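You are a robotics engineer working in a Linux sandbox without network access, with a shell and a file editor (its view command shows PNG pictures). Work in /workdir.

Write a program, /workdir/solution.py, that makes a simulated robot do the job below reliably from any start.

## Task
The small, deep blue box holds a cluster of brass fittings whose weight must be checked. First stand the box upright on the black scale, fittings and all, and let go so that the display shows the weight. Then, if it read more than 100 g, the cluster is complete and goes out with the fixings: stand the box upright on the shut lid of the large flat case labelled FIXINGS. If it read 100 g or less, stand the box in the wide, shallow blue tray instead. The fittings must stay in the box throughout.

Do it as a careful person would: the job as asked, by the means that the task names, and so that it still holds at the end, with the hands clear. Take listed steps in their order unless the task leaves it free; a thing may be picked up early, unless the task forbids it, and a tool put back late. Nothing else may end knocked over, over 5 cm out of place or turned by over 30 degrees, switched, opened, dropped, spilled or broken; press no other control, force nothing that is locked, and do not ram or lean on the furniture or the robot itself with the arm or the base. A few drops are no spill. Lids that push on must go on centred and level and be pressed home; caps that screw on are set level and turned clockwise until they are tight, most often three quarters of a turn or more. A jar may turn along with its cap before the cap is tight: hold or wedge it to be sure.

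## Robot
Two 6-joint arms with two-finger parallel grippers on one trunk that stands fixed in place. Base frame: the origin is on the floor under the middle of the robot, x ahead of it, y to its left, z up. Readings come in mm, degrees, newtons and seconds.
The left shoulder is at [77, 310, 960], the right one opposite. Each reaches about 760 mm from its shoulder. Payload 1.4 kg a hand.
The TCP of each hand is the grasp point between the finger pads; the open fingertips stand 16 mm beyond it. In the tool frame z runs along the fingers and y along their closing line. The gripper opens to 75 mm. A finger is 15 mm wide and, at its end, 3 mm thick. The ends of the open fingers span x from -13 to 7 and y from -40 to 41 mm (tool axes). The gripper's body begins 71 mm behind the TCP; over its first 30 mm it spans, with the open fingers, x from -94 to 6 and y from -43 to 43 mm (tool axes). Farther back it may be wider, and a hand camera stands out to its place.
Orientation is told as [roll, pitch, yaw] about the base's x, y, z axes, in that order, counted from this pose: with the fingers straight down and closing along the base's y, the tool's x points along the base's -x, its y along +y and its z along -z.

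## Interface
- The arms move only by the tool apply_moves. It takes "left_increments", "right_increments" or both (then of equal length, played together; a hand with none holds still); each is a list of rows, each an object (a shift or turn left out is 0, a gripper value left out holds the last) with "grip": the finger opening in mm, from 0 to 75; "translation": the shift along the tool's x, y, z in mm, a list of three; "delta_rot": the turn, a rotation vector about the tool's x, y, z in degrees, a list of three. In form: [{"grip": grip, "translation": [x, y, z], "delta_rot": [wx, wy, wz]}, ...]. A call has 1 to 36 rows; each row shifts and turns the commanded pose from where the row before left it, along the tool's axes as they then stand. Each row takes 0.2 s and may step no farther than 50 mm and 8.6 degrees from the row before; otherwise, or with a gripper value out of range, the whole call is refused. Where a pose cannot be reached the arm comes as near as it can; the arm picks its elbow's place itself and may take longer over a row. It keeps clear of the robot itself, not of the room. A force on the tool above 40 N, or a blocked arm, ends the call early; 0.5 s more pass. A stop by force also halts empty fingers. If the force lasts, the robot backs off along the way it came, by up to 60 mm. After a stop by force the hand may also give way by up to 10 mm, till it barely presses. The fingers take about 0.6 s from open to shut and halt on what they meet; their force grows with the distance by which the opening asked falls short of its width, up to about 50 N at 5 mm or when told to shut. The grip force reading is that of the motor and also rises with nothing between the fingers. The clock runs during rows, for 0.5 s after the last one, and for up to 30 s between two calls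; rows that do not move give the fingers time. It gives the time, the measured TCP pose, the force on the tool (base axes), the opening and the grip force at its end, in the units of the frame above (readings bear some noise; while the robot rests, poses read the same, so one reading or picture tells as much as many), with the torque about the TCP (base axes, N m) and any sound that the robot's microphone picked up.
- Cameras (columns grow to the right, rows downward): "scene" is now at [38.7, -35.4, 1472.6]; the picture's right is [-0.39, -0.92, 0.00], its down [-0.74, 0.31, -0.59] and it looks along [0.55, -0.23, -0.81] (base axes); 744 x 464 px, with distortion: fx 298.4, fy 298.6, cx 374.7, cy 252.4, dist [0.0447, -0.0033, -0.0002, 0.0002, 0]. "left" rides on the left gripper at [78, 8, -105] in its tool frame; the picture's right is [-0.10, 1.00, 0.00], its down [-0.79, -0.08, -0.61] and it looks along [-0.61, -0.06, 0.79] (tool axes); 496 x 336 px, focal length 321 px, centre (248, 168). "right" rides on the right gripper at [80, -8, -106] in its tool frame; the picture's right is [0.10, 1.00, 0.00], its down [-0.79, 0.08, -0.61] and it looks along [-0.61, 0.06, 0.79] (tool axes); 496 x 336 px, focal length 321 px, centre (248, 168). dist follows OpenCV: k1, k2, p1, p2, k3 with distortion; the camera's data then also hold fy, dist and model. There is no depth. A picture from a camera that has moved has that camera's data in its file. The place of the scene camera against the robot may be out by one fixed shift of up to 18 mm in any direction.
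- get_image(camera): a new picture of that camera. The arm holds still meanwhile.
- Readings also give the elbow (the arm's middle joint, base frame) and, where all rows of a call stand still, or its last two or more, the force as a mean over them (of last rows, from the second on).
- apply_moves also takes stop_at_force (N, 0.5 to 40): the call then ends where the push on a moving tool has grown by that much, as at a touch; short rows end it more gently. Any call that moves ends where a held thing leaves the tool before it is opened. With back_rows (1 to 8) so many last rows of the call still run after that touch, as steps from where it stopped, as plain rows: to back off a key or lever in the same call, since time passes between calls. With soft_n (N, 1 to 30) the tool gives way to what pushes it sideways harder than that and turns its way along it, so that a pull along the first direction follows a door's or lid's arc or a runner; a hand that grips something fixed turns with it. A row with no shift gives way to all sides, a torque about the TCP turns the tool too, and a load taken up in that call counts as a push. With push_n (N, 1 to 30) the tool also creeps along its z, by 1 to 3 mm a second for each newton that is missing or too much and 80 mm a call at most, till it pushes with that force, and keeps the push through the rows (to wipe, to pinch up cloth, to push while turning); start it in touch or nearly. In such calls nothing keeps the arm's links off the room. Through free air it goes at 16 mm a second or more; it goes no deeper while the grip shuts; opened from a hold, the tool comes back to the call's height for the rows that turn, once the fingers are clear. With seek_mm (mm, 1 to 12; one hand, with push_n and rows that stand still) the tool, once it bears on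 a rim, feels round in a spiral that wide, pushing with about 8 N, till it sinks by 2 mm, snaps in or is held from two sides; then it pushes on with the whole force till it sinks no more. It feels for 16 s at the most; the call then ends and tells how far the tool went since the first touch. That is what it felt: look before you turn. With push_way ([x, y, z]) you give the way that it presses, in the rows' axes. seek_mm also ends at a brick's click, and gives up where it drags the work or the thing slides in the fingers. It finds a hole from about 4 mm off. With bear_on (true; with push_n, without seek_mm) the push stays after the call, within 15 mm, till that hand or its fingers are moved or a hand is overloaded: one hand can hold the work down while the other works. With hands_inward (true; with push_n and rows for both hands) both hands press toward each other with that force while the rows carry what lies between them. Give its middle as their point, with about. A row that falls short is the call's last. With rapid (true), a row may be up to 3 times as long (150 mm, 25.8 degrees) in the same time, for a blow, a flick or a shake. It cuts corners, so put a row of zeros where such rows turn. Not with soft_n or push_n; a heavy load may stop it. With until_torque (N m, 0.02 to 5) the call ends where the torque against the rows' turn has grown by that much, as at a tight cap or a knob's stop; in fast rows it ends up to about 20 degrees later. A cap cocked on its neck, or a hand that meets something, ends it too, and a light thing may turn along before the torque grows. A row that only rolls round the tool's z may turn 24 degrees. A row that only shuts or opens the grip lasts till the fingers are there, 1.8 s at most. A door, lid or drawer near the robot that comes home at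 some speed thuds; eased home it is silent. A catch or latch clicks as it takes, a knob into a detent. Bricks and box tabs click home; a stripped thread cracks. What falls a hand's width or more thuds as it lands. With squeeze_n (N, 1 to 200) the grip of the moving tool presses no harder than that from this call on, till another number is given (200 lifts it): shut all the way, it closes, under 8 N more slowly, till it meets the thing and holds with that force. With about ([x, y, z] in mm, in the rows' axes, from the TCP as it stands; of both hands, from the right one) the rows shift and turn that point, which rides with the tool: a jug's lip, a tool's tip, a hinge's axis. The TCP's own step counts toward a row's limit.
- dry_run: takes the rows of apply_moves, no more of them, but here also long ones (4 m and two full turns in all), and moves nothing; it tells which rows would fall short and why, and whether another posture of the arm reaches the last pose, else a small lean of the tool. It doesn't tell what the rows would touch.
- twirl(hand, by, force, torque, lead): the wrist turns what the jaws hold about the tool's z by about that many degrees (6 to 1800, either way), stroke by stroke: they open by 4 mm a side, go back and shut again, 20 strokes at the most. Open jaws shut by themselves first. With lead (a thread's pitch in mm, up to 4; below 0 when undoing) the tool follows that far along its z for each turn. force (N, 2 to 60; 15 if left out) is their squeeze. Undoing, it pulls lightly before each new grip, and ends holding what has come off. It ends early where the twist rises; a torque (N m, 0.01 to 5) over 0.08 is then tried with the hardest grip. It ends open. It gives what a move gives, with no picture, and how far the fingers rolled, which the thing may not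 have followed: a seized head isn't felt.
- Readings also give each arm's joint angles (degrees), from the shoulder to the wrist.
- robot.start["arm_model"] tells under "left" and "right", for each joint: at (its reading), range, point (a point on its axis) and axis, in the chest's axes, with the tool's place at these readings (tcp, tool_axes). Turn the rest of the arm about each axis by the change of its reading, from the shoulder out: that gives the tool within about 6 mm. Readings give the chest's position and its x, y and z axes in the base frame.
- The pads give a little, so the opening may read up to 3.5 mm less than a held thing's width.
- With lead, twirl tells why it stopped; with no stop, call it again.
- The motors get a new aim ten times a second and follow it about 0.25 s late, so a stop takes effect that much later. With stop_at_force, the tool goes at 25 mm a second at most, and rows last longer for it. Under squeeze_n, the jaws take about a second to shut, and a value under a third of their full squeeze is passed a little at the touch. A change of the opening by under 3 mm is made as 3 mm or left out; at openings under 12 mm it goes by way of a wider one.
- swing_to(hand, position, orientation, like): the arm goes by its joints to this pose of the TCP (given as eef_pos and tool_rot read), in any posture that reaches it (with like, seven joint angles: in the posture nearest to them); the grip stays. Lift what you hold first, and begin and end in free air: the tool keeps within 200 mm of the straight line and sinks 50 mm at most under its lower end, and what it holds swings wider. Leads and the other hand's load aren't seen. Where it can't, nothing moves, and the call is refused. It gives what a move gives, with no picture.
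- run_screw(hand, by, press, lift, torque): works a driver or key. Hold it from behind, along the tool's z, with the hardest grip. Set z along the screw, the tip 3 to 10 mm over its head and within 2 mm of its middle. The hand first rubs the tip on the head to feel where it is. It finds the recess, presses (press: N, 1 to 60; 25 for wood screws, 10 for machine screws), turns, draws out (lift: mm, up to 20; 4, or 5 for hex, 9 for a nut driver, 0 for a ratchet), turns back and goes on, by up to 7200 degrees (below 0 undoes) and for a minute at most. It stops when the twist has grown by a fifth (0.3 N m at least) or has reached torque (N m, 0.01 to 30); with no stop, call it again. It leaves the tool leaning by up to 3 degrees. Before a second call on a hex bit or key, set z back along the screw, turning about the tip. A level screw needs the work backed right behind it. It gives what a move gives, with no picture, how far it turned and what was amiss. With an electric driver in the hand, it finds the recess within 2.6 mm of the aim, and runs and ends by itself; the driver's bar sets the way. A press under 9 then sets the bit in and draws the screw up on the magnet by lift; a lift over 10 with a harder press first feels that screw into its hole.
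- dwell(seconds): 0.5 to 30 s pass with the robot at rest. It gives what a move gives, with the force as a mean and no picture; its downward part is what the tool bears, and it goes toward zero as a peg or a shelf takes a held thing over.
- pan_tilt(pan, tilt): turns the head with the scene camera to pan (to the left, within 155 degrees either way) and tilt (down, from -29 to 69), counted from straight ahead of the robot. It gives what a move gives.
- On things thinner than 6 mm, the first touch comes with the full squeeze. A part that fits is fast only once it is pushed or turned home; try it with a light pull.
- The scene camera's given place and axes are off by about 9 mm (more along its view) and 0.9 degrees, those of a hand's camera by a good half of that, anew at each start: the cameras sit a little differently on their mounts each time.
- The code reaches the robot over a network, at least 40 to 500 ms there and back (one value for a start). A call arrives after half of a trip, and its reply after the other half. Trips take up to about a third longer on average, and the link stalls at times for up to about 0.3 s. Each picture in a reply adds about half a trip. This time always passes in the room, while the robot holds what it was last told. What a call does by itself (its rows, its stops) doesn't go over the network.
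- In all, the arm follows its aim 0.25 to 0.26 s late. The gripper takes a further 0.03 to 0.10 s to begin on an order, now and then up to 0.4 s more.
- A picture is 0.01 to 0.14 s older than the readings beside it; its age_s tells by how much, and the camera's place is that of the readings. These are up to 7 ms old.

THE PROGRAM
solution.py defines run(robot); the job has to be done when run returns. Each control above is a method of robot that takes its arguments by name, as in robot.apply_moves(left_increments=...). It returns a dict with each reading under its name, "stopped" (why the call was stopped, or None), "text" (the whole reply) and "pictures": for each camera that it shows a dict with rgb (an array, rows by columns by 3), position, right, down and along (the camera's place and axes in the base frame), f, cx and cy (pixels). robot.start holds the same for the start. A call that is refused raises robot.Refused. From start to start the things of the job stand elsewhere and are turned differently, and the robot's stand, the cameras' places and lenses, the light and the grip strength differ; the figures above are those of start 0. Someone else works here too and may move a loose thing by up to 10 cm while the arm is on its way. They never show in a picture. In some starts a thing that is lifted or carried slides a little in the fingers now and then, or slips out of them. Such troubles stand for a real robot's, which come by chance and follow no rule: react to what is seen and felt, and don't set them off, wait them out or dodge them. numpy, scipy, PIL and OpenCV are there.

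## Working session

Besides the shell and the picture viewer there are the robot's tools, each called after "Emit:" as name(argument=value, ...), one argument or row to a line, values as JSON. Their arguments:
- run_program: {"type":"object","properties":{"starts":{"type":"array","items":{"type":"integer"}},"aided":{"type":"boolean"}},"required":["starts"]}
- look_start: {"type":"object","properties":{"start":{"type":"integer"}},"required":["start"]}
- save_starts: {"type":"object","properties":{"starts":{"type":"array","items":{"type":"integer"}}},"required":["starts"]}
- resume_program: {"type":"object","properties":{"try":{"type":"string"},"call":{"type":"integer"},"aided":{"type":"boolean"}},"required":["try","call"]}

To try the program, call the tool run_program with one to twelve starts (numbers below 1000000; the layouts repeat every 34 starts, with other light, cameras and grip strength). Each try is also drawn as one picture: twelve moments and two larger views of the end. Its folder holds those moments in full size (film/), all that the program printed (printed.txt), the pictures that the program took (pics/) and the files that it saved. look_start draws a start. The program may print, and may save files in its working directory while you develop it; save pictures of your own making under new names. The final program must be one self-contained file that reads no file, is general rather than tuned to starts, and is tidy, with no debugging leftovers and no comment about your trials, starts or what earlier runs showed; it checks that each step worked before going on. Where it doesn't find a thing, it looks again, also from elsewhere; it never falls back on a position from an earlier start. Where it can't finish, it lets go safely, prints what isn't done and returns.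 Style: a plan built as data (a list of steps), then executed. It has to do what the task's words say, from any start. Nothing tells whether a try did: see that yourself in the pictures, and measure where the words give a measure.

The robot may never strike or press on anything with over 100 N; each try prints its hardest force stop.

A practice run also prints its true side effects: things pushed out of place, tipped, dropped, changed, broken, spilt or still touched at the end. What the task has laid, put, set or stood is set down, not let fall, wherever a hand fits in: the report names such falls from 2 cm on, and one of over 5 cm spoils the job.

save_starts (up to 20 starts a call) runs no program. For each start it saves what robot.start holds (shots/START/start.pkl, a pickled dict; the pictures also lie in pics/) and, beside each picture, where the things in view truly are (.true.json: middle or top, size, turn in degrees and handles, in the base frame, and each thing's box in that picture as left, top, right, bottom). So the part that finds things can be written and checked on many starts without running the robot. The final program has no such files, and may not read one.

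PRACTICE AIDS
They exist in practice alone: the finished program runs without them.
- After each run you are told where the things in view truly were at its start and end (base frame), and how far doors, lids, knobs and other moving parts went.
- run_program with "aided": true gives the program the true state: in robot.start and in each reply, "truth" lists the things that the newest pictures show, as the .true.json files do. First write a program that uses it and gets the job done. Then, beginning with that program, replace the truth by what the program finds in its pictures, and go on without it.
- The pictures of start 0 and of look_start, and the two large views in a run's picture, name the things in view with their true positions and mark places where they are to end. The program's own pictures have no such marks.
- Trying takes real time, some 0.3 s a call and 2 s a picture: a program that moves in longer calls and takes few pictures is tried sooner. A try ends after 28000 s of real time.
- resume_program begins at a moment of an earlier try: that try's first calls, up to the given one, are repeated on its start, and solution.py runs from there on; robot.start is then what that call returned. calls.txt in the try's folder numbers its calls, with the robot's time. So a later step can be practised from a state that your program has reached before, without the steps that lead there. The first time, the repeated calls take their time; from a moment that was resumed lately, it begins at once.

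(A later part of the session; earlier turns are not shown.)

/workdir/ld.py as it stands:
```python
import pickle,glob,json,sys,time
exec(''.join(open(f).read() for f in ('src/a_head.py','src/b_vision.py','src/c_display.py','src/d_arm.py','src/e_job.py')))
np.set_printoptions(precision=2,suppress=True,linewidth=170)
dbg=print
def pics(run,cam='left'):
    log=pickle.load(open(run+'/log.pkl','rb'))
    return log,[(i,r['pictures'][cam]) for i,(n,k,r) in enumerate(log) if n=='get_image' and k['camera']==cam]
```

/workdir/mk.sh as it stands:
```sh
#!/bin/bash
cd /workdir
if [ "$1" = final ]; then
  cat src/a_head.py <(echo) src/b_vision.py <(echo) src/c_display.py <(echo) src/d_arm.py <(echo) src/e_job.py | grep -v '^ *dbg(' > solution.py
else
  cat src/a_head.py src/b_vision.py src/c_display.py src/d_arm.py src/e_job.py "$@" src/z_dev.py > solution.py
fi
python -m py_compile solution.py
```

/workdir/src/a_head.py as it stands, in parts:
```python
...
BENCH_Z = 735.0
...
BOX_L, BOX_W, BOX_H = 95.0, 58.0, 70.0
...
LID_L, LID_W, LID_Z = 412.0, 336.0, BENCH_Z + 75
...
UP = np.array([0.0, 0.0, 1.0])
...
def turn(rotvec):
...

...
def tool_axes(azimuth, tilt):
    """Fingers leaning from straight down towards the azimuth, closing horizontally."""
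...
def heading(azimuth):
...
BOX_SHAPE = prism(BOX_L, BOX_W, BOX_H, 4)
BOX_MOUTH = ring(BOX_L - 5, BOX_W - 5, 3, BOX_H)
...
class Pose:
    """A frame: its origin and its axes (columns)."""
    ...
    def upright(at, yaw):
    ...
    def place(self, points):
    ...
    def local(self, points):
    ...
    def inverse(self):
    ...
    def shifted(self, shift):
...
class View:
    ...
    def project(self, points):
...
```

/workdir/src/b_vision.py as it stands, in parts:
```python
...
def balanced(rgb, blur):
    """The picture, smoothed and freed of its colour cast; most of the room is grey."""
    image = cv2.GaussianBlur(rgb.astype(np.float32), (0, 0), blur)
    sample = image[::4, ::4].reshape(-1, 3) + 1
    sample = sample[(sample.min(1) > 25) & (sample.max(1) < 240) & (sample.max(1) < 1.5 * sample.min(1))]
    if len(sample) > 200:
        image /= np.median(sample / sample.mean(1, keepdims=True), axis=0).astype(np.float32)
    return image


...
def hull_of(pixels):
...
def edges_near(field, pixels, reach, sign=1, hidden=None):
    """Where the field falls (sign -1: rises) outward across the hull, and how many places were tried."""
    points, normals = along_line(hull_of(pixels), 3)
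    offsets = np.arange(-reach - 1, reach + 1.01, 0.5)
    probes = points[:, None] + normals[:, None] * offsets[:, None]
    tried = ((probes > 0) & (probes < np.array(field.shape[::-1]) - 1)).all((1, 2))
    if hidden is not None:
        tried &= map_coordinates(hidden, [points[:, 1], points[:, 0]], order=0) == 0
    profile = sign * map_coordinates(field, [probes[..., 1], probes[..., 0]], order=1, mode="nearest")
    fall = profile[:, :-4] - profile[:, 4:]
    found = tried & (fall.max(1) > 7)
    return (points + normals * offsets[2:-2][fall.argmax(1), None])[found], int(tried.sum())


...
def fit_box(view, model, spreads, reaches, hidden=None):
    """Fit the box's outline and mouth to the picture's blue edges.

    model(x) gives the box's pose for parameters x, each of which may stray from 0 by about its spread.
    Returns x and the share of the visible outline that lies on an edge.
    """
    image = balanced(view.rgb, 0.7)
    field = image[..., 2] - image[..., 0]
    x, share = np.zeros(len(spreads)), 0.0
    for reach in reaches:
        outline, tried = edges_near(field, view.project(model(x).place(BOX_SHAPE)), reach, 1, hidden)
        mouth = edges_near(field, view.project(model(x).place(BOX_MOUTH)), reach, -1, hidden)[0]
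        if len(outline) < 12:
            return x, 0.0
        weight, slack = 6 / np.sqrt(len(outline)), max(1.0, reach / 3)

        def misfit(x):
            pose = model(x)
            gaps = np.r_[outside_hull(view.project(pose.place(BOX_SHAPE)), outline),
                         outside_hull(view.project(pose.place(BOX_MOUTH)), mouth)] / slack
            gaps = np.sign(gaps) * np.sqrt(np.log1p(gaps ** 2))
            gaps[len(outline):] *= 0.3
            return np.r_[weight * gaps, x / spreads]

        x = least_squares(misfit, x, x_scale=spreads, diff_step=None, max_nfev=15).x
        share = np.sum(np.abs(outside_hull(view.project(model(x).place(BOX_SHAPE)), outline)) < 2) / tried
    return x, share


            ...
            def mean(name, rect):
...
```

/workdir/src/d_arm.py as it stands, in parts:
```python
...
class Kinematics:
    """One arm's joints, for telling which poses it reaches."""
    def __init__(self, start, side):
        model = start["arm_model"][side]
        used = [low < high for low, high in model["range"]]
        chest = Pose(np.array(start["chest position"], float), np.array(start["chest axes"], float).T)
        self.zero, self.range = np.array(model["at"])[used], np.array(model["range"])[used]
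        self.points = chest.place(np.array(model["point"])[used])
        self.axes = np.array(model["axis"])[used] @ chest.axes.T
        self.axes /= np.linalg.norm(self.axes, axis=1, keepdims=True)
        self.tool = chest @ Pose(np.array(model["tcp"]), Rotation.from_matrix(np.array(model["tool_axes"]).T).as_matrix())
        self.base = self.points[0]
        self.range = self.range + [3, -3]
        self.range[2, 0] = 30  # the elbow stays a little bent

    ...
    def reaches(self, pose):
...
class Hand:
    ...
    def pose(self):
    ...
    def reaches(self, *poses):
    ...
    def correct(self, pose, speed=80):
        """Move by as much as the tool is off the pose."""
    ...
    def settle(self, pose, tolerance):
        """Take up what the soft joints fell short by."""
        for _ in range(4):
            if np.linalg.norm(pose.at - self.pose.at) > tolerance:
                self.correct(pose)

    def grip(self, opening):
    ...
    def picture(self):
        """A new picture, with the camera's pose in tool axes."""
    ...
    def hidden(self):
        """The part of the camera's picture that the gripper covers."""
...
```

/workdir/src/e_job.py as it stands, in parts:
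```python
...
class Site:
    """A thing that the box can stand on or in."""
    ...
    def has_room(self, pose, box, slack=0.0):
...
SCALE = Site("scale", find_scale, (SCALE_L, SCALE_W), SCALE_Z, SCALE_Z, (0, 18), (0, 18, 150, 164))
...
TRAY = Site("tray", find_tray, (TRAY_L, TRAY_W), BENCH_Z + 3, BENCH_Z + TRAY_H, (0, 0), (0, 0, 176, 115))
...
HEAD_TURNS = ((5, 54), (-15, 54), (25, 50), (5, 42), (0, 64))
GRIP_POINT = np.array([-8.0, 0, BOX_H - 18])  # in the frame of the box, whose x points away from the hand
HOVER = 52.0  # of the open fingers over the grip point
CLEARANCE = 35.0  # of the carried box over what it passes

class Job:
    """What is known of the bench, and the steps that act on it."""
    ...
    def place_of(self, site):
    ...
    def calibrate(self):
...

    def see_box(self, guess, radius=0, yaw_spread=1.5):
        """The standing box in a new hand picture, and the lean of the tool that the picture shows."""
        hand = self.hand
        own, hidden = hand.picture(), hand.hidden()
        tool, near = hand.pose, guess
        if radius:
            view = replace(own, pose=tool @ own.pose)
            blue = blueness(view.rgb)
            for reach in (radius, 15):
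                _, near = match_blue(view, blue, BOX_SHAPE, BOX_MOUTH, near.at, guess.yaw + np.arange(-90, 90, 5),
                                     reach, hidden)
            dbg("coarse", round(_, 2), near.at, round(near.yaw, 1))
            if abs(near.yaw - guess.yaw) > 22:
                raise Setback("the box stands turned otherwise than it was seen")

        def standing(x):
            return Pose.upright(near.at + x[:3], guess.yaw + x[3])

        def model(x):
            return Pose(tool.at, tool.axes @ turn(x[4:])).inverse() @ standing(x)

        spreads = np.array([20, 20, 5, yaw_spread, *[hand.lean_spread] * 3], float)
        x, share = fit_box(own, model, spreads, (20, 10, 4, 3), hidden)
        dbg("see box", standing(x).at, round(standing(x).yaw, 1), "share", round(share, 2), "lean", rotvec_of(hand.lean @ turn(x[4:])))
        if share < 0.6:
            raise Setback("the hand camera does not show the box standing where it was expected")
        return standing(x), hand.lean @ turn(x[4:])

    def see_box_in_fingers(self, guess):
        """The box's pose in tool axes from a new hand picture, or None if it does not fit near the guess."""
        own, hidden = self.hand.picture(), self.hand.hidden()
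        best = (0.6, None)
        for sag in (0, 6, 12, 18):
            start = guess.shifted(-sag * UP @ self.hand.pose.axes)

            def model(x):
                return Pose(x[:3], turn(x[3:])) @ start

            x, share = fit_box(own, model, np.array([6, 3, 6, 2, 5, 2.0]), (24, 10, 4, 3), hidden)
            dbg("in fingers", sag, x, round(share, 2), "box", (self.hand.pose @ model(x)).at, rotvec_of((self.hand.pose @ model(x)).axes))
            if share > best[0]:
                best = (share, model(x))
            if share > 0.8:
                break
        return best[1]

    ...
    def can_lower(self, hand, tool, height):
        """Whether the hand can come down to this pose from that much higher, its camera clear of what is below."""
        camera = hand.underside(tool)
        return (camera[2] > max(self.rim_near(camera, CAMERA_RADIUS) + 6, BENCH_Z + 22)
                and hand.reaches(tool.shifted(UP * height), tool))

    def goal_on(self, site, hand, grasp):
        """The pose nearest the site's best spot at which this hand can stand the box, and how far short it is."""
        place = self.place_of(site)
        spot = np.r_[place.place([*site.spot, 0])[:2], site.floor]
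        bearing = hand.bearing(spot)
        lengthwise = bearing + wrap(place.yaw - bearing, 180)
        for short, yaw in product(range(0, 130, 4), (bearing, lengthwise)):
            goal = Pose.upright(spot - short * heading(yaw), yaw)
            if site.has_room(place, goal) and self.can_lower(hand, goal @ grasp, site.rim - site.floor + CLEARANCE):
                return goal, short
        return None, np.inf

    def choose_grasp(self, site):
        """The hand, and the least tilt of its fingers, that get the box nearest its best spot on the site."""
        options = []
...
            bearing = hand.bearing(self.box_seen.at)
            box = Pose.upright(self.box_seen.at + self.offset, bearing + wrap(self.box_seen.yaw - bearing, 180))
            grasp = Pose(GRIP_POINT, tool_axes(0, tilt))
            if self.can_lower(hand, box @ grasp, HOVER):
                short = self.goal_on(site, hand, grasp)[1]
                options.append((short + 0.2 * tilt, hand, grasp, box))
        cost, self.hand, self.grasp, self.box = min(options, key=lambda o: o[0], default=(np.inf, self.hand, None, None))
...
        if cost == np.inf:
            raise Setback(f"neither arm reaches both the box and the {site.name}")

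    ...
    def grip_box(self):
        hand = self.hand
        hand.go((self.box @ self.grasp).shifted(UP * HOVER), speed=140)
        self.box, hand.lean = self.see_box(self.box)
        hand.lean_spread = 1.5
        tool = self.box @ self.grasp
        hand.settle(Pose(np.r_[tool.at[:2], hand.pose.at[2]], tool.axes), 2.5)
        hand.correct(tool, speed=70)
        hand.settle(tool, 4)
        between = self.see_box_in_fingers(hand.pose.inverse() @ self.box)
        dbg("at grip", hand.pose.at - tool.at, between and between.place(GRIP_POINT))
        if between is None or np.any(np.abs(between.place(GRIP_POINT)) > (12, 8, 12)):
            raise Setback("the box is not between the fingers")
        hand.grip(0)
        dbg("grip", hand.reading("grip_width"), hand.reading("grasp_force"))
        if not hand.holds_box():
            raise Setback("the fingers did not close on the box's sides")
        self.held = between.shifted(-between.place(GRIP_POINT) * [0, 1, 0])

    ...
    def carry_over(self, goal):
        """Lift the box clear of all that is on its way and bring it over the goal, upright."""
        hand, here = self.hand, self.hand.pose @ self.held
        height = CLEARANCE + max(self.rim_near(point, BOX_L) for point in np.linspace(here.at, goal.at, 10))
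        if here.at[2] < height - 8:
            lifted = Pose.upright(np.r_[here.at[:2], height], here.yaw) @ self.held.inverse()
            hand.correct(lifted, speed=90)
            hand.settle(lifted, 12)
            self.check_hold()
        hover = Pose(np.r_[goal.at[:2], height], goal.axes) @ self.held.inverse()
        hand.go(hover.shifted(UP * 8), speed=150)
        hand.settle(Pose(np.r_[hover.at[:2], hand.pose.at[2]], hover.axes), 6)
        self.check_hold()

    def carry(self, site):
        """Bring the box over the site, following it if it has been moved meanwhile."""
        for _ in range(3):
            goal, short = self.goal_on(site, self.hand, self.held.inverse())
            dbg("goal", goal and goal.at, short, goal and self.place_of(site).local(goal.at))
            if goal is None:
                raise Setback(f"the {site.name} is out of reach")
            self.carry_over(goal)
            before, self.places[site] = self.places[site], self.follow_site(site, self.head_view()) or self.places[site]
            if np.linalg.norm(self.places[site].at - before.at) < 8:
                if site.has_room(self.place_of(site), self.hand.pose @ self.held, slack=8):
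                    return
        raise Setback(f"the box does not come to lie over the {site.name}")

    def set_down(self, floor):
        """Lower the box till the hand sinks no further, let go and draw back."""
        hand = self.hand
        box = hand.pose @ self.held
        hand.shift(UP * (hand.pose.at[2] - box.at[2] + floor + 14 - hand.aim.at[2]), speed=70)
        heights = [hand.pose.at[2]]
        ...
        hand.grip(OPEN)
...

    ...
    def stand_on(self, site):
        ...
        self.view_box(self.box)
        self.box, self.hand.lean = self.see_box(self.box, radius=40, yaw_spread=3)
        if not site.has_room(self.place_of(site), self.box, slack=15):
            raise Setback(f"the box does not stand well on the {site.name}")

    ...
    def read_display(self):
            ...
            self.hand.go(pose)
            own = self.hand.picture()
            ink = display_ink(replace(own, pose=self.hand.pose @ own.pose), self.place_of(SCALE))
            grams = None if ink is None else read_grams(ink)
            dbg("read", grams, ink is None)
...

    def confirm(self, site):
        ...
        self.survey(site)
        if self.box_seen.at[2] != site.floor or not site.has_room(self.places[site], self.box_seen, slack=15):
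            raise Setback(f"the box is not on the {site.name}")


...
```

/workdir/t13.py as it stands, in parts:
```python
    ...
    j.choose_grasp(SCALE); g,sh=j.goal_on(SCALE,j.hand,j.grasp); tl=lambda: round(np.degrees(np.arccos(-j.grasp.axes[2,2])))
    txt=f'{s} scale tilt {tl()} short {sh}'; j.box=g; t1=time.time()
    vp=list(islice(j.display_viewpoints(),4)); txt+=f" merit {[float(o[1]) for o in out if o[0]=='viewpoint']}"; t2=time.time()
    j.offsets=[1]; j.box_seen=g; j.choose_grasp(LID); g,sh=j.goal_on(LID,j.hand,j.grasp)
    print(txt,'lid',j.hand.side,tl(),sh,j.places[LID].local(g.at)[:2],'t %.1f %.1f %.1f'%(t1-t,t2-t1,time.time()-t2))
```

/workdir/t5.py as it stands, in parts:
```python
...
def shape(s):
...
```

Emit:
run_program(
  starts=[0],
  aided=true,
)

```text
start 0: the program crashed; ended at 126 s after 82 calls; force stops 0; side effects: disc carton was pushed out of place; organizer was pushed out of place; organizer lid is still touched; picture: runs/009_start0/film.png
truly, at the start (base frame, mm): junction box middle [480.0, 99.0, 770.0], turned 135.0 degrees; mixing scale middle [669.0, 151.0, 744.0], turned 120.0 degrees; organizer lid middle [539.0, -297.0, 799.0], turned to -0.0 degrees (shut 0.0, open 110.0); abrasive disc middle [272.0, -138.0, 766.0], turned 135.0 degrees; organizer latch middle [368.0, -227.0, 794.0], turned to -0.0 degrees (shut 0.0, open 70.0); abrasive disc carton middle [255.0, -163.0, 750.0], turned -135.0 degrees; masking tape roll middle [364.0, -46.0, 759.0], turned 135.0 degrees; corner bracket middle [463.0, -265.0, 759.0], turned 149.0 degrees; wire nut middle [407.0, -322.0, 751.0], turned -177.0 degrees; corner bracket middle [506.0, -223.0, 759.0], turned 164.0 degrees; driver bit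 middle [562.0, -166.0, 742.0], turned 135.0 degrees; brass tee middle [492.0, 86.0, 746.0], turned 135.0 degrees; screw organizer middle [539.0, -298.0, 766.0], turned -135.0 degrees; brass elbow middle [460.0, 117.0, 746.0], turned 135.0 degrees; driver bit middle [604.0, -123.0, 742.0], turned 135.0 degrees; wire nut middle [520.0, -435.0, 751.0], turned 140.0 degrees
truly, at the end (base frame, mm): junction box middle [480.0, 99.0, 770.0], turned 135.0 degrees; mixing scale middle [669.0, 151.0, 744.0], turned 120.0 degrees; organizer lid middle [447.0, -213.0, 799.0], turned to -0.0 degrees (shut 0.0, open 110.0); corner bracket middle [529.0, -249.0, 759.0], turned -164.0 degrees; corner bracket middle [489.0, -294.0, 759.0], turned 145.0 degrees; screw organizer middle [446.0, -215.0, 766.0], turned -132.0 degrees; corner bracket middle [410.0, -141.0, 759.0], turned 166.0 degrees; corner bracket middle [370.0, -186.0, 759.0], turned 152.0 degrees; organizer latch middle [272.0, -151.0, 794.0], turned to -0.0 degrees (shut 0.0, open 70.0); masking tape roll middle [327.0, -13.0, 759.0], turned 132.0 degrees; brass tee middle [492.0, 86.0, 746.0], turned 135.0 degrees; abrasive disc middle [216.0, -97.0, 766.0], turned 137.0 degrees; abrasive disc carton middle [197.0, -121.0, 750.0], turned -132.0 degrees; brass elbow middle [460.0, 117.0, 746.0], turned 135.0 degrees
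truly, parts that move: organizer lid turns from 0 (shut) to 110 (open) degrees: -0 at the start, -0 to -0 on the way, -0 at the end; organizer latch turns from 0 (shut) to 70 (open) degrees: -0 at the start, -0 to -0 on the way, -0 at the end
Traceback (most recent call last):
  File "solution.py", line 1119, in run
    try: _run(p)
         ~~~~^^^
  File "solution.py", line 1100, in run
    for y in (-155,-130,-115,-100,-90,-80,-70,-60,-40,-20,0,20,35,50,65,80,100): probe(-15,y)
                                                                                 ~~~~~^^^^^^^
  File "solution.py", line 1097, in probe
    R.go(P.shifted(UP*22)); R.settle(Pose(np.r_[p[:2],R.pose.at[2]],P.axes),2); R.shift(UP*(p[2]-24-R.aim.at[2]),speed=70)
                                                                                ~~~~~~~^^^^^^^^^^^^^^^^^^^^^^^^^^^^^^^^^^^
  File "solution.py", line 623, in shift
    self.steer([self.aim.shifted(vector)], speed)
    ~~~~~~~~~~^^^^^^^^^^^^^^^^^^^^^^^^^^^^^^^^^^^
  File "solution.py", line 617, in steer
    self.send(rows)
    ~~~~~~~~~^^^^^^
  File "solution.py", line 603, in send
    raise Setback(f"the {self.side} arm was stopped: {self.reply['stopped']}")
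<run_path>.Setback: the right arm was stopped: stopped in row 13 (right hand): the arm was blocked (hand on something outside); the commanded pose is now the measured one
```

```bash
cd /workdir; cat runs/009_start0/dbg.txt
```

```text
5 -15 -155 [ -17.9 -151.6   -8.1]
8 -15 -130 [ -17.4 -124.7   -8. ]
11 -15 -115 [ -16.7 -111.6   -8.1]
14 -15 -100 [-18.9 -95.6  -8.1]
17 -15 -90 [-17.7 -84.5  -7.9]
20 -15 -80 [-18.4 -75.   -0.3]
23 -15 -70 [-18.5 -64.2   1.3]
30 -15 -60 [-15.2 -56.9   1.2]
37 -15 -40 [-18.9 -33.9   1.3]
42 -15 -20 [-15.6 -15.7   1.5]
49 -15 0 [-16.3   5.2   1.4]
52 -15 20 [-17.7  23.6   1.5]
55 -15 35 [-12.6  35.1  -7.3]
62 -15 50 [-14.   44.3  -8. ]
69 -15 65 [-12.8  48.6  -8.1]
76 -15 80 [-4.9 35.3 -9.4]
```

```bash
cd /workdir; cat > t15.py <<'E'
exec(open('ld.py').read())
run=sys.argv[1]; log=pickle.load(open(run+'/log.pkl','rb'))
class R:
    def __init__(s): s.start=log[0][2]; s.i=0
    def dwell(s,**k): return log[s.i-1][2]
    def get_image(s,**k): return log[s.i][2]
r=R(); j=Job(r); h=j.hand
r.i=6; h.calibrate()
def draw(own,poses):
    im=np.ascontiguousarray(own.rgb[...,::-1])
    for p,c in zip(poses,((0,255,255),(0,0,255),(0,255,0))):
        for S in (BOX_SHAPE,BOX_MOUTH): cv2.polylines(im,[np.round(hull_of(own.project(p.place(S)))).astype(np.int32)],True,c,1)
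    im[h.hidden()>0]//=2
    return im
ims=[]
h.lean=turn([-0.2,3,-1.1])
r.i=62; own=h.picture(); g=h.pose.inverse()@Pose.upright([656.3,204,763.1],-9.7); f=j.see_box_in_fingers(g); ims.append(draw(own,[g,f]))
r.i=67; own=h.picture(); f2=j.see_box_in_fingers(g); ims.append(draw(own,[g,f2]))
cv2.imwrite('v/s1.png',cv2.resize(np.hstack(ims),None,fx=1.5,fy=1.5))
E
python t15.py runs/008_start5
```

```text
calibrate left [ 2.8  -2.22 -5.11] 0.96
in fingers 0 [10.28 -2.55 -7.43  0.09  0.19  0.3 ] 0.78 box [644.35 203.67 757.85] [ 0.23  0.17 -9.93]
in fingers 6 [  5.1   -2.65 -10.65   0.15  -0.13   0.37] 0.79 box [644.4  203.6  757.98] [  0.24  -0.15 -10.01]
in fingers 12 [ 2.13 -0.94 -5.39  0.54  7.27 -1.42] 0.35 box [642.37 203.83 751.5 ] [-0.86  7.39 -9.45]
in fingers 18 [  6.49  -2.5  -10.65  -0.65  -1.08   0.31] 0.43 box [644.99 204.21 744.92] [ 0.49 -1.13 -9.28]
in fingers 0 [ 1.18 -0.89 -2.17  0.47 -3.38  0.8 ] 0.8 box [656.16 202.91 846.19] [  0.11  -2.7  -10.57]
```

View /workdir/v/s1.png

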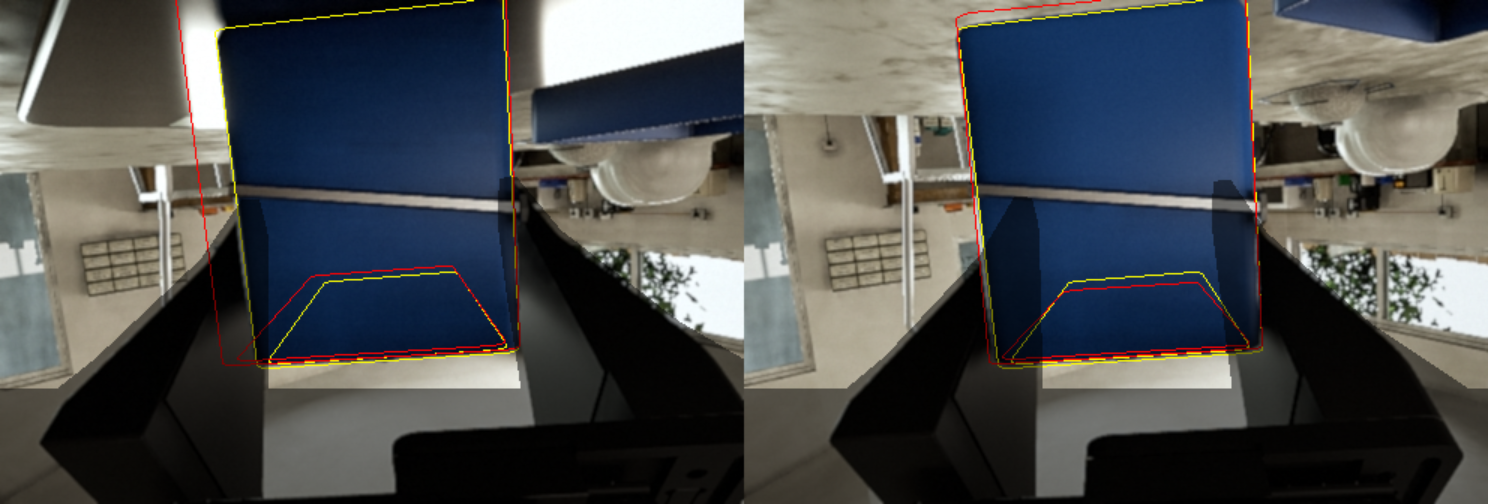

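```bash
cd /workdir; python - <<'E'
s=open('src/b_vision.py').read()
s=s.replace('''    if len(sample) > 200:
        image /= np.median(sample / sample.mean(1, keepdims=True), axis=0).astype(np.float32)
    return image
''','''    cast = np.median(sample / sample.mean(1, keepdims=True), axis=0) if len(sample) > 200 else np.ones(3)
    return np.minimum(image / cast, 250 / cast.max()).astype(np.float32)
''')
s=s.replace('''    tried = ((probes > 0) & (probes < np.array(field.shape[::-1]) - 1)).all((1, 2))
''','''    tried = ((points > 2) & (points < np.array(field.shape[::-1]) - 3)).all(1)
''')
s=s.replace('''        if len(outline) < 12:
            return x, 0.0
''','''        if model(x).local(view.pose.at)[2] < BOX_H + 5:
            mouth = mouth[:0]
        if len(outline) < 12:
            return x, 0.0
''')
s=s.replace("x_scale=spreads, diff_step=None, max_nfev=15","x_scale=spreads, max_nfev=15")
open('src/b_vision.py','w').write(s)

s=open('src/d_arm.py').read()
s=s.replace("self.range[2, 0] = 30","self.range[2, 0] = 20")
s=s.replace('''        for _ in range(4):
            if np.linalg.norm(pose.at - self.pose.at) > tolerance:
                self.correct(pose)
''','''        for _ in range(3):
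            if np.linalg.norm(pose.at - self.pose.at) > tolerance and np.linalg.norm(self.aim.at - self.pose.at) < 32:
                self.correct(pose)
''')
open('src/d_arm.py','w').write(s)

s=open('src/e_job.py').read()
s=s.replace('''LID = Site("lid", find_lid, (LID_L, LID_W), LID_Z, LID_Z, (-15, -30), (0, 0, 260, 330))''','''LID = Site("lid", find_lid, (LID_L, LID_W), LID_Z, LID_Z, (-10, -32), (0, -26, 150, 176))  # on the raised label''')
s=s.replace('''GRIP_POINT = np.array([-8.0, 0, BOX_H - 18])  # in the frame of the box, whose x points away from the hand
''','''GRIP_HEIGHT = BOX_H - 18
GRIP_BACKS = (6, 18, 30)  # how far short of its middle the box may be gripped, for more reach
''').replace("CLEARANCE = 35.0","CLEARANCE = 42.0")
s=s.replace('''        for hand, tilt in product(self.hands, range(25, 66, 5)):''','''        for hand, tilt, back in product(self.hands, range(25, 66, 5), GRIP_BACKS):''')
s=s.replace("Pose(GRIP_POINT, tool_axes(0, tilt))","Pose(np.array([-back, 0, GRIP_HEIGHT]), tool_axes(0, tilt))")
s=s.replace("short + 0.2 * tilt, hand","short + 0.4 * tilt + 0.6 * back, hand")
s=s.replace('''dbg("grasp", self.hand.side, [(o[1].side[0], float(o[0])) for o in options], cost)''','''dbg("grasp", self.hand.side, self.grasp and (self.grasp.at, round(np.degrees(np.arccos(-self.grasp.axes[2, 2])))), cost)''')
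s=s.replace("range(0, 130, 4)","range(0, 60, 3)")
s=s.replace("between.place(GRIP_POINT)","between.place(self.grasp.at)")
s=s.replace('''    def see_box(self, guess, radius=0, yaw_spread=1.5):''','''    def see_box(self, guess, radius=0, yaw_spread=1.5, tip_spread=0.1):''')
s=s.replace('''            return Pose.upright(near.at + x[:3], guess.yaw + x[3])
''','''            return Pose(near.at + x[:3], turn(x[3:6]) @ turn([0, 0, guess.yaw]))
''').replace("turn(x[4:])","turn(x[6:])").replace("[20, 20, 5, yaw_spread, *","[20, 20, 6, tip_spread, tip_spread, yaw_spread, *")
s=s.replace('''"share", round(share, 2), "lean"''','''"tip", x[3:5], "share", round(share, 2), "lean"''')
s=s.replace('''        own, hidden = self.hand.picture(), self.hand.hidden()
        best = (0.6, None)
        for sag in (0, 6, 12, 18):''','''        own = self.hand.picture()
        best = (0.6, None)
        for sag in (0, 4, 8, 12, 16, -4):''')
s=s.replace("np.array([6, 3, 6, 2, 5, 2.0]), (24, 10, 4, 3), hidden)","np.array([5, 3, 5, 1.5, 2.5, 1.5]), (14, 7, 3, 3))")
s=s.replace('''        hand.settle(Pose(np.r_[hover.at[:2], hand.pose.at[2]], hover.axes), 6)
''','''        hand.settle(hover, 10)
''').replace("hover.shifted(UP * 8)","hover.shifted(UP * 6)").replace("floor + 14 -","floor + 20 -")
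s=s.replace('''        self.box, self.hand.lean = self.see_box(self.box, radius=40, yaw_spread=3)
        if not site.has_room(self.place_of(site), self.box, slack=15):
''','''        self.box = self.see_box(self.box, radius=40, yaw_spread=3, tip_spread=6)[0]
        if self.box.axes[2, 2] < np.cos(np.radians(6)) or not site.has_room(self.place_of(site), self.box, slack=15):
''')
s=s.replace("site.has_room(self.places[site], self.box_seen, slack=15)","site.has_room(self.places[site], self.box_seen, slack=10)")
open('src/e_job.py','w').write(s)
E
sed -i "s/j.places\[LID\].local(g.at)\[:2\]/j.grasp.at[0],j.places[LID].local(g.at)[:2]/; s/short {sh}'/short {sh} {j.grasp.at[0]}'/" t13.py; python t13.py 0 20 | sed 's/merit.*\] lid/lid/'; python t15.py runs/008_start5; ./mk.sh
```

```text
0 scale tilt 35 short 0 -6.0 lid left 60 3 -18.0 [-10.3  -34.98] t 0.3 0.9 1.3
1 scale tilt 25 short 0 -6.0 lid left 50 0 -6.0 [-10. -32.] t 0.1 0.5 1.0
2 scale tilt 50 short 0 -6.0 lid left 60 3 -18.0 [-10.3  -34.98] t 0.9 0.4 0.8
3 scale tilt 35 short 0 -6.0 lid left 60 0 -18.0 [-10. -32.] t 0.3 0.4 1.2
4 scale tilt 45 short 0 -6.0 lid left 60 0 -18.0 [-10. -32.] t 0.8 0.4 1.1
calibrate left [ 2.8  -2.22 -5.11] 0.96
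in fingers 0 [ 1.28  0.59  2.8  -0.2   4.36 -0.44] 0.82 box [654.33 204.73 760.17] [ 0.1   4.38 -9.3 ]
in fingers 0 [ 0.35  0.2   2.1   0.09  1.77 -0.29] 0.88 box [655.83 203.54 844.06] [-0.19  2.5  -9.7 ]Traceback (most recent call last):
  File "/workdir/t13.py", line 13, in <module>
    j.offsets=[1]; j.box_seen=g; j.choose_grasp(LID); g,sh=j.goal_on(LID,j.hand,j.grasp)
                                 ~~~~~~~~~~~~~~^^^^^
  File "<string>", line 878, in choose_grasp
Setback: neither arm reaches both the box and the lid
```

```bash
cd /workdir; cat > t16.py <<'E'
exec(open('ld.py').read())
st=pickle.load(open('shots/5/start.pkl','rb')); K=Kinematics(st,'left')
for el in (30,20,12):
    K.range[2,0]=el
    for z in (862,904):
        row=[]
        for t in (50,55,60,65,70):
            r=660
            while K.reaches(Pose(np.r_[(K.base+(r+1)*heading(-45))[:2],z],tool_axes(-45,t))): r+=1
            row.append(r)
        print(el,z,row)
E
python t16.py
```

```text
30 862 [679, 697, 713, 728, 741]
30 904 [670, 689, 706, 723, 737]
20 862 [683, 702, 718, 733, 745]
20 904 [674, 694, 712, 728, 742]
12 862 [685, 703, 719, 734, 747]
12 904 [675, 695, 713, 729, 743]
```

View /workdir/v/s1.png

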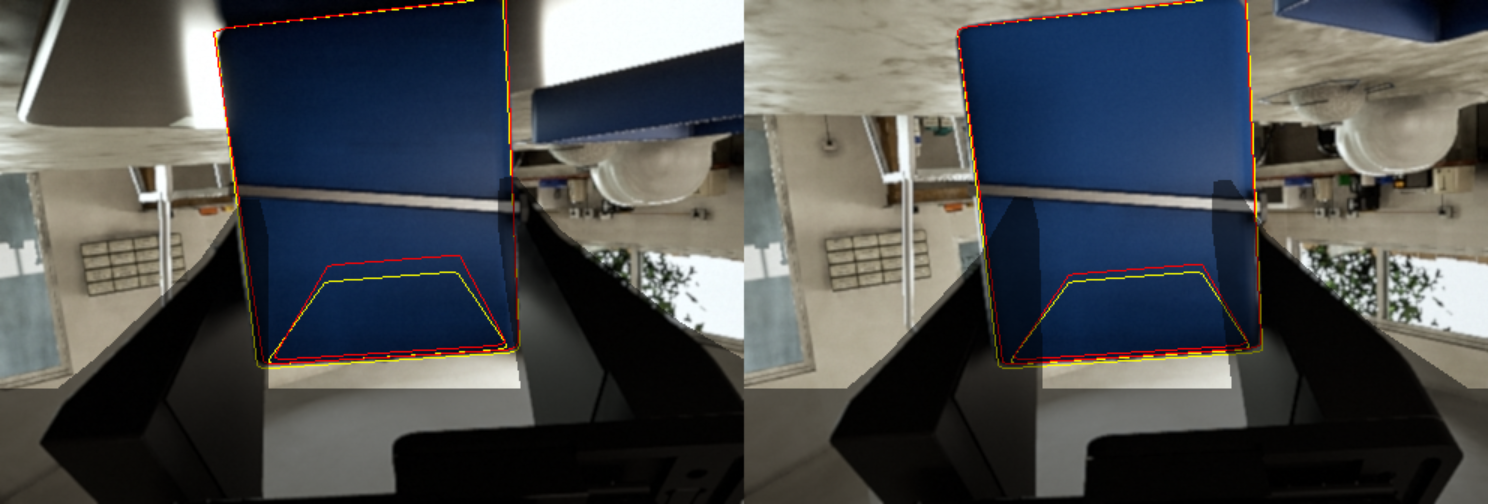

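```bash
cd /workdir; python - <<'E'
s=open('src/e_job.py').read()
s=s.replace('''        for sag in (0, 4, 8, 12, 16, -4):
''','''        for pitch, sag in product((0.3, 8), (0, 4, 8, 12, 16, -4)):
''').replace("np.array([5, 3, 5, 1.5, 2.5, 1.5])","np.array([5, 3, 5, 1, pitch, 1])").replace("if share > best[0]:\n                best = (share, model(x))\n            if share > 0.8:","if share > best[0] + 0.01 * pitch:\n                best = (share, model(x))\n            if share > 0.75:")
s=s.replace('dbg("in fingers", sag,','dbg("in fingers", pitch, sag,')
s=s.replace("CAMERA_RADIUS) + 6, BENCH_Z + 22)","CAMERA_RADIUS) + 6, BENCH_Z + 12)").replace("GRIP_BACKS = (6, 18, 30)","GRIP_BACKS = (6, 19, 32)")
s=s.replace("range(25, 66, 5), GRIP_BACKS","(25, 32, 39, 45, 50, 55, 60, 63, 66), GRIP_BACKS")
s=s.replace("(0, -26, 150, 176)","(0, -26, 150, 180)")
open('src/e_job.py','w').write(s)
E
python t13.py 0 34 | sed 's/merit.*\] lid/lid/'; ./mk.sh
```

```text
0 scale tilt 32 short 0 -6.0 lid left 63 6 -6.0 [-10.6  -37.97] t 0.2 0.9 1.2
1 scale tilt 25 short 0 -6.0 lid left 50 0 -6.0 [-10. -32.] t 0.1 0.5 0.8
2 scale tilt 50 short 0 -6.0 lid left 63 6 -6.0 [-10.6  -37.97] t 0.7 0.4 0.7
3 scale tilt 39 short 0 -6.0 lid left 60 0 -19.0 [-10. -32.] t 0.3 0.4 1.1
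4 scale tilt 45 short 0 -6.0 lid left 63 3 -6.0 [ -9.89 -35.  ] t 0.6 0.4 1.1
5 scale tilt 32 short 0 -6.0 lid left 66 18 -32.0 [-10.53 -49.99] t 0.2 1.0 1.7
6 scale tilt 32 short 0 -6.0 lid left 63 3 -6.0 [-10.09 -35.  ] t 0.2 1.1 1.2
7 scale tilt 32 short 0 -6.0 lid left 63 3 -6.0 [-10.09 -35.  ] t 0.3 1.2 1.1
8 scale tilt 25 short 0 -6.0 lid left 63 3 -6.0 [-10.09 -35.  ] t 0.1 0.4 1.4
9 scale tilt 39 short 0 -6.0 lid left 66 18 -32.0 [-10.53 -49.99] t 0.5 0.4 1.5
10 scale tilt 25 short 0 -6.0 lid left 50 0 -6.0 [-10. -32.] t 0.1 0.4 0.9
11 scale tilt 39 short 0 -6.0 lid left 63 3 -6.0 [ -9.89 -35.  ] t 0.4 0.3 1.4
12 scale tilt 32 short 0 -6.0 lid left 63 3 -6.0 [-10.09 -35.  ] t 0.2 0.8 1.2
13 scale tilt 32 short 0 -6.0 lid left 63 3 -6.0 [-10.09 -35.  ] t 0.2 0.4 1.2
14 scale tilt 45 short 0 -6.0 lid left 63 3 -6.0 [-10.09 -35.  ] t 0.5 0.4 0.9
15 scale tilt 25 short 0 -6.0 lid left 50 0 -6.0 [-10. -32.] t 0.2 0.3 0.9
16 scale tilt 50 short 0 -6.0 lid left 66 18 -32.0 [ -9.37 -49.99] t 0.9 2.0 1.6
17 scale tilt 50 short 0 -6.0 lid left 63 27 -32.0 [ -9.06 -58.98] t 0.8 0.4 1.6
18 scale tilt 25 short 0 -6.0 lid left 63 6 -6.0 [-10.6  -37.97] t 0.1 0.5 1.5
19 scale tilt 39 short 0 -6.0 lid left 66 21 -32.0 [-11.96 -52.91] t 0.4 1.2 1.7
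20 scale tilt 25 short 0 -6.0 lid left 63 6 -6.0 [-10.6  -37.97] t 0.1 0.4 1.4
21 scale tilt 32 short 0 -6.0 lid left 63 6 -6.0 [-10.6  -37.97] t 0.2 0.3 1.3
22 scale tilt 39 short 0 -6.0 lid left 63 27 -32.0 [-10.81 -58.99] t 0.5 0.4 1.5
23 scale tilt 25 short 0 -6.0 lid left 63 6 -6.0 [-10.6  -37.97] t 0.1 0.5 1.4
24 scale tilt 32 short 0 -6.0 lid left 50 0 -6.0 [-10. -32.] t 0.3 0.7 0.6
25 scale tilt 25 short 0 -6.0 lid left 50 0 -6.0 [-10. -32.] t 0.1 0.4 0.8
26 scale tilt 39 short 0 -6.0 lid left 50 0 -6.0 [-10. -32.] t 0.4 0.4 0.6
27 scale tilt 39 short 0 -6.0 lid left 63 6 -6.0 [-10.6  -37.97] t 0.4 1.0 1.1
28 scale tilt 45 short 0 -6.0 lid left 66 18 -32.0 [-10.54 -49.99] t 0.6 2.1 1.4
29 scale tilt 32 short 0 -6.0 lid left 50 0 -6.0 [-10. -32.] t 0.3 0.4 0.7
30 scale tilt 32 short 0 -6.0 lid left 63 6 -6.0 [-10.6  -37.97] t 0.2 0.8 1.3
31 scale tilt 25 short 0 -6.0 lid left 66 21 -32.0 [-11.95 -52.91] t 0.1 0.6 1.9
32 scale tilt 39 short 0 -6.0 lid left 63 3 -6.0 [-10.09 -35.  ] t 0.4 0.4 1.1
33 scale tilt 45 short 0 -6.0 lid left 63 3 -6.0 [-10.09 -35.  ] t 0.6 0.3 0.9
```

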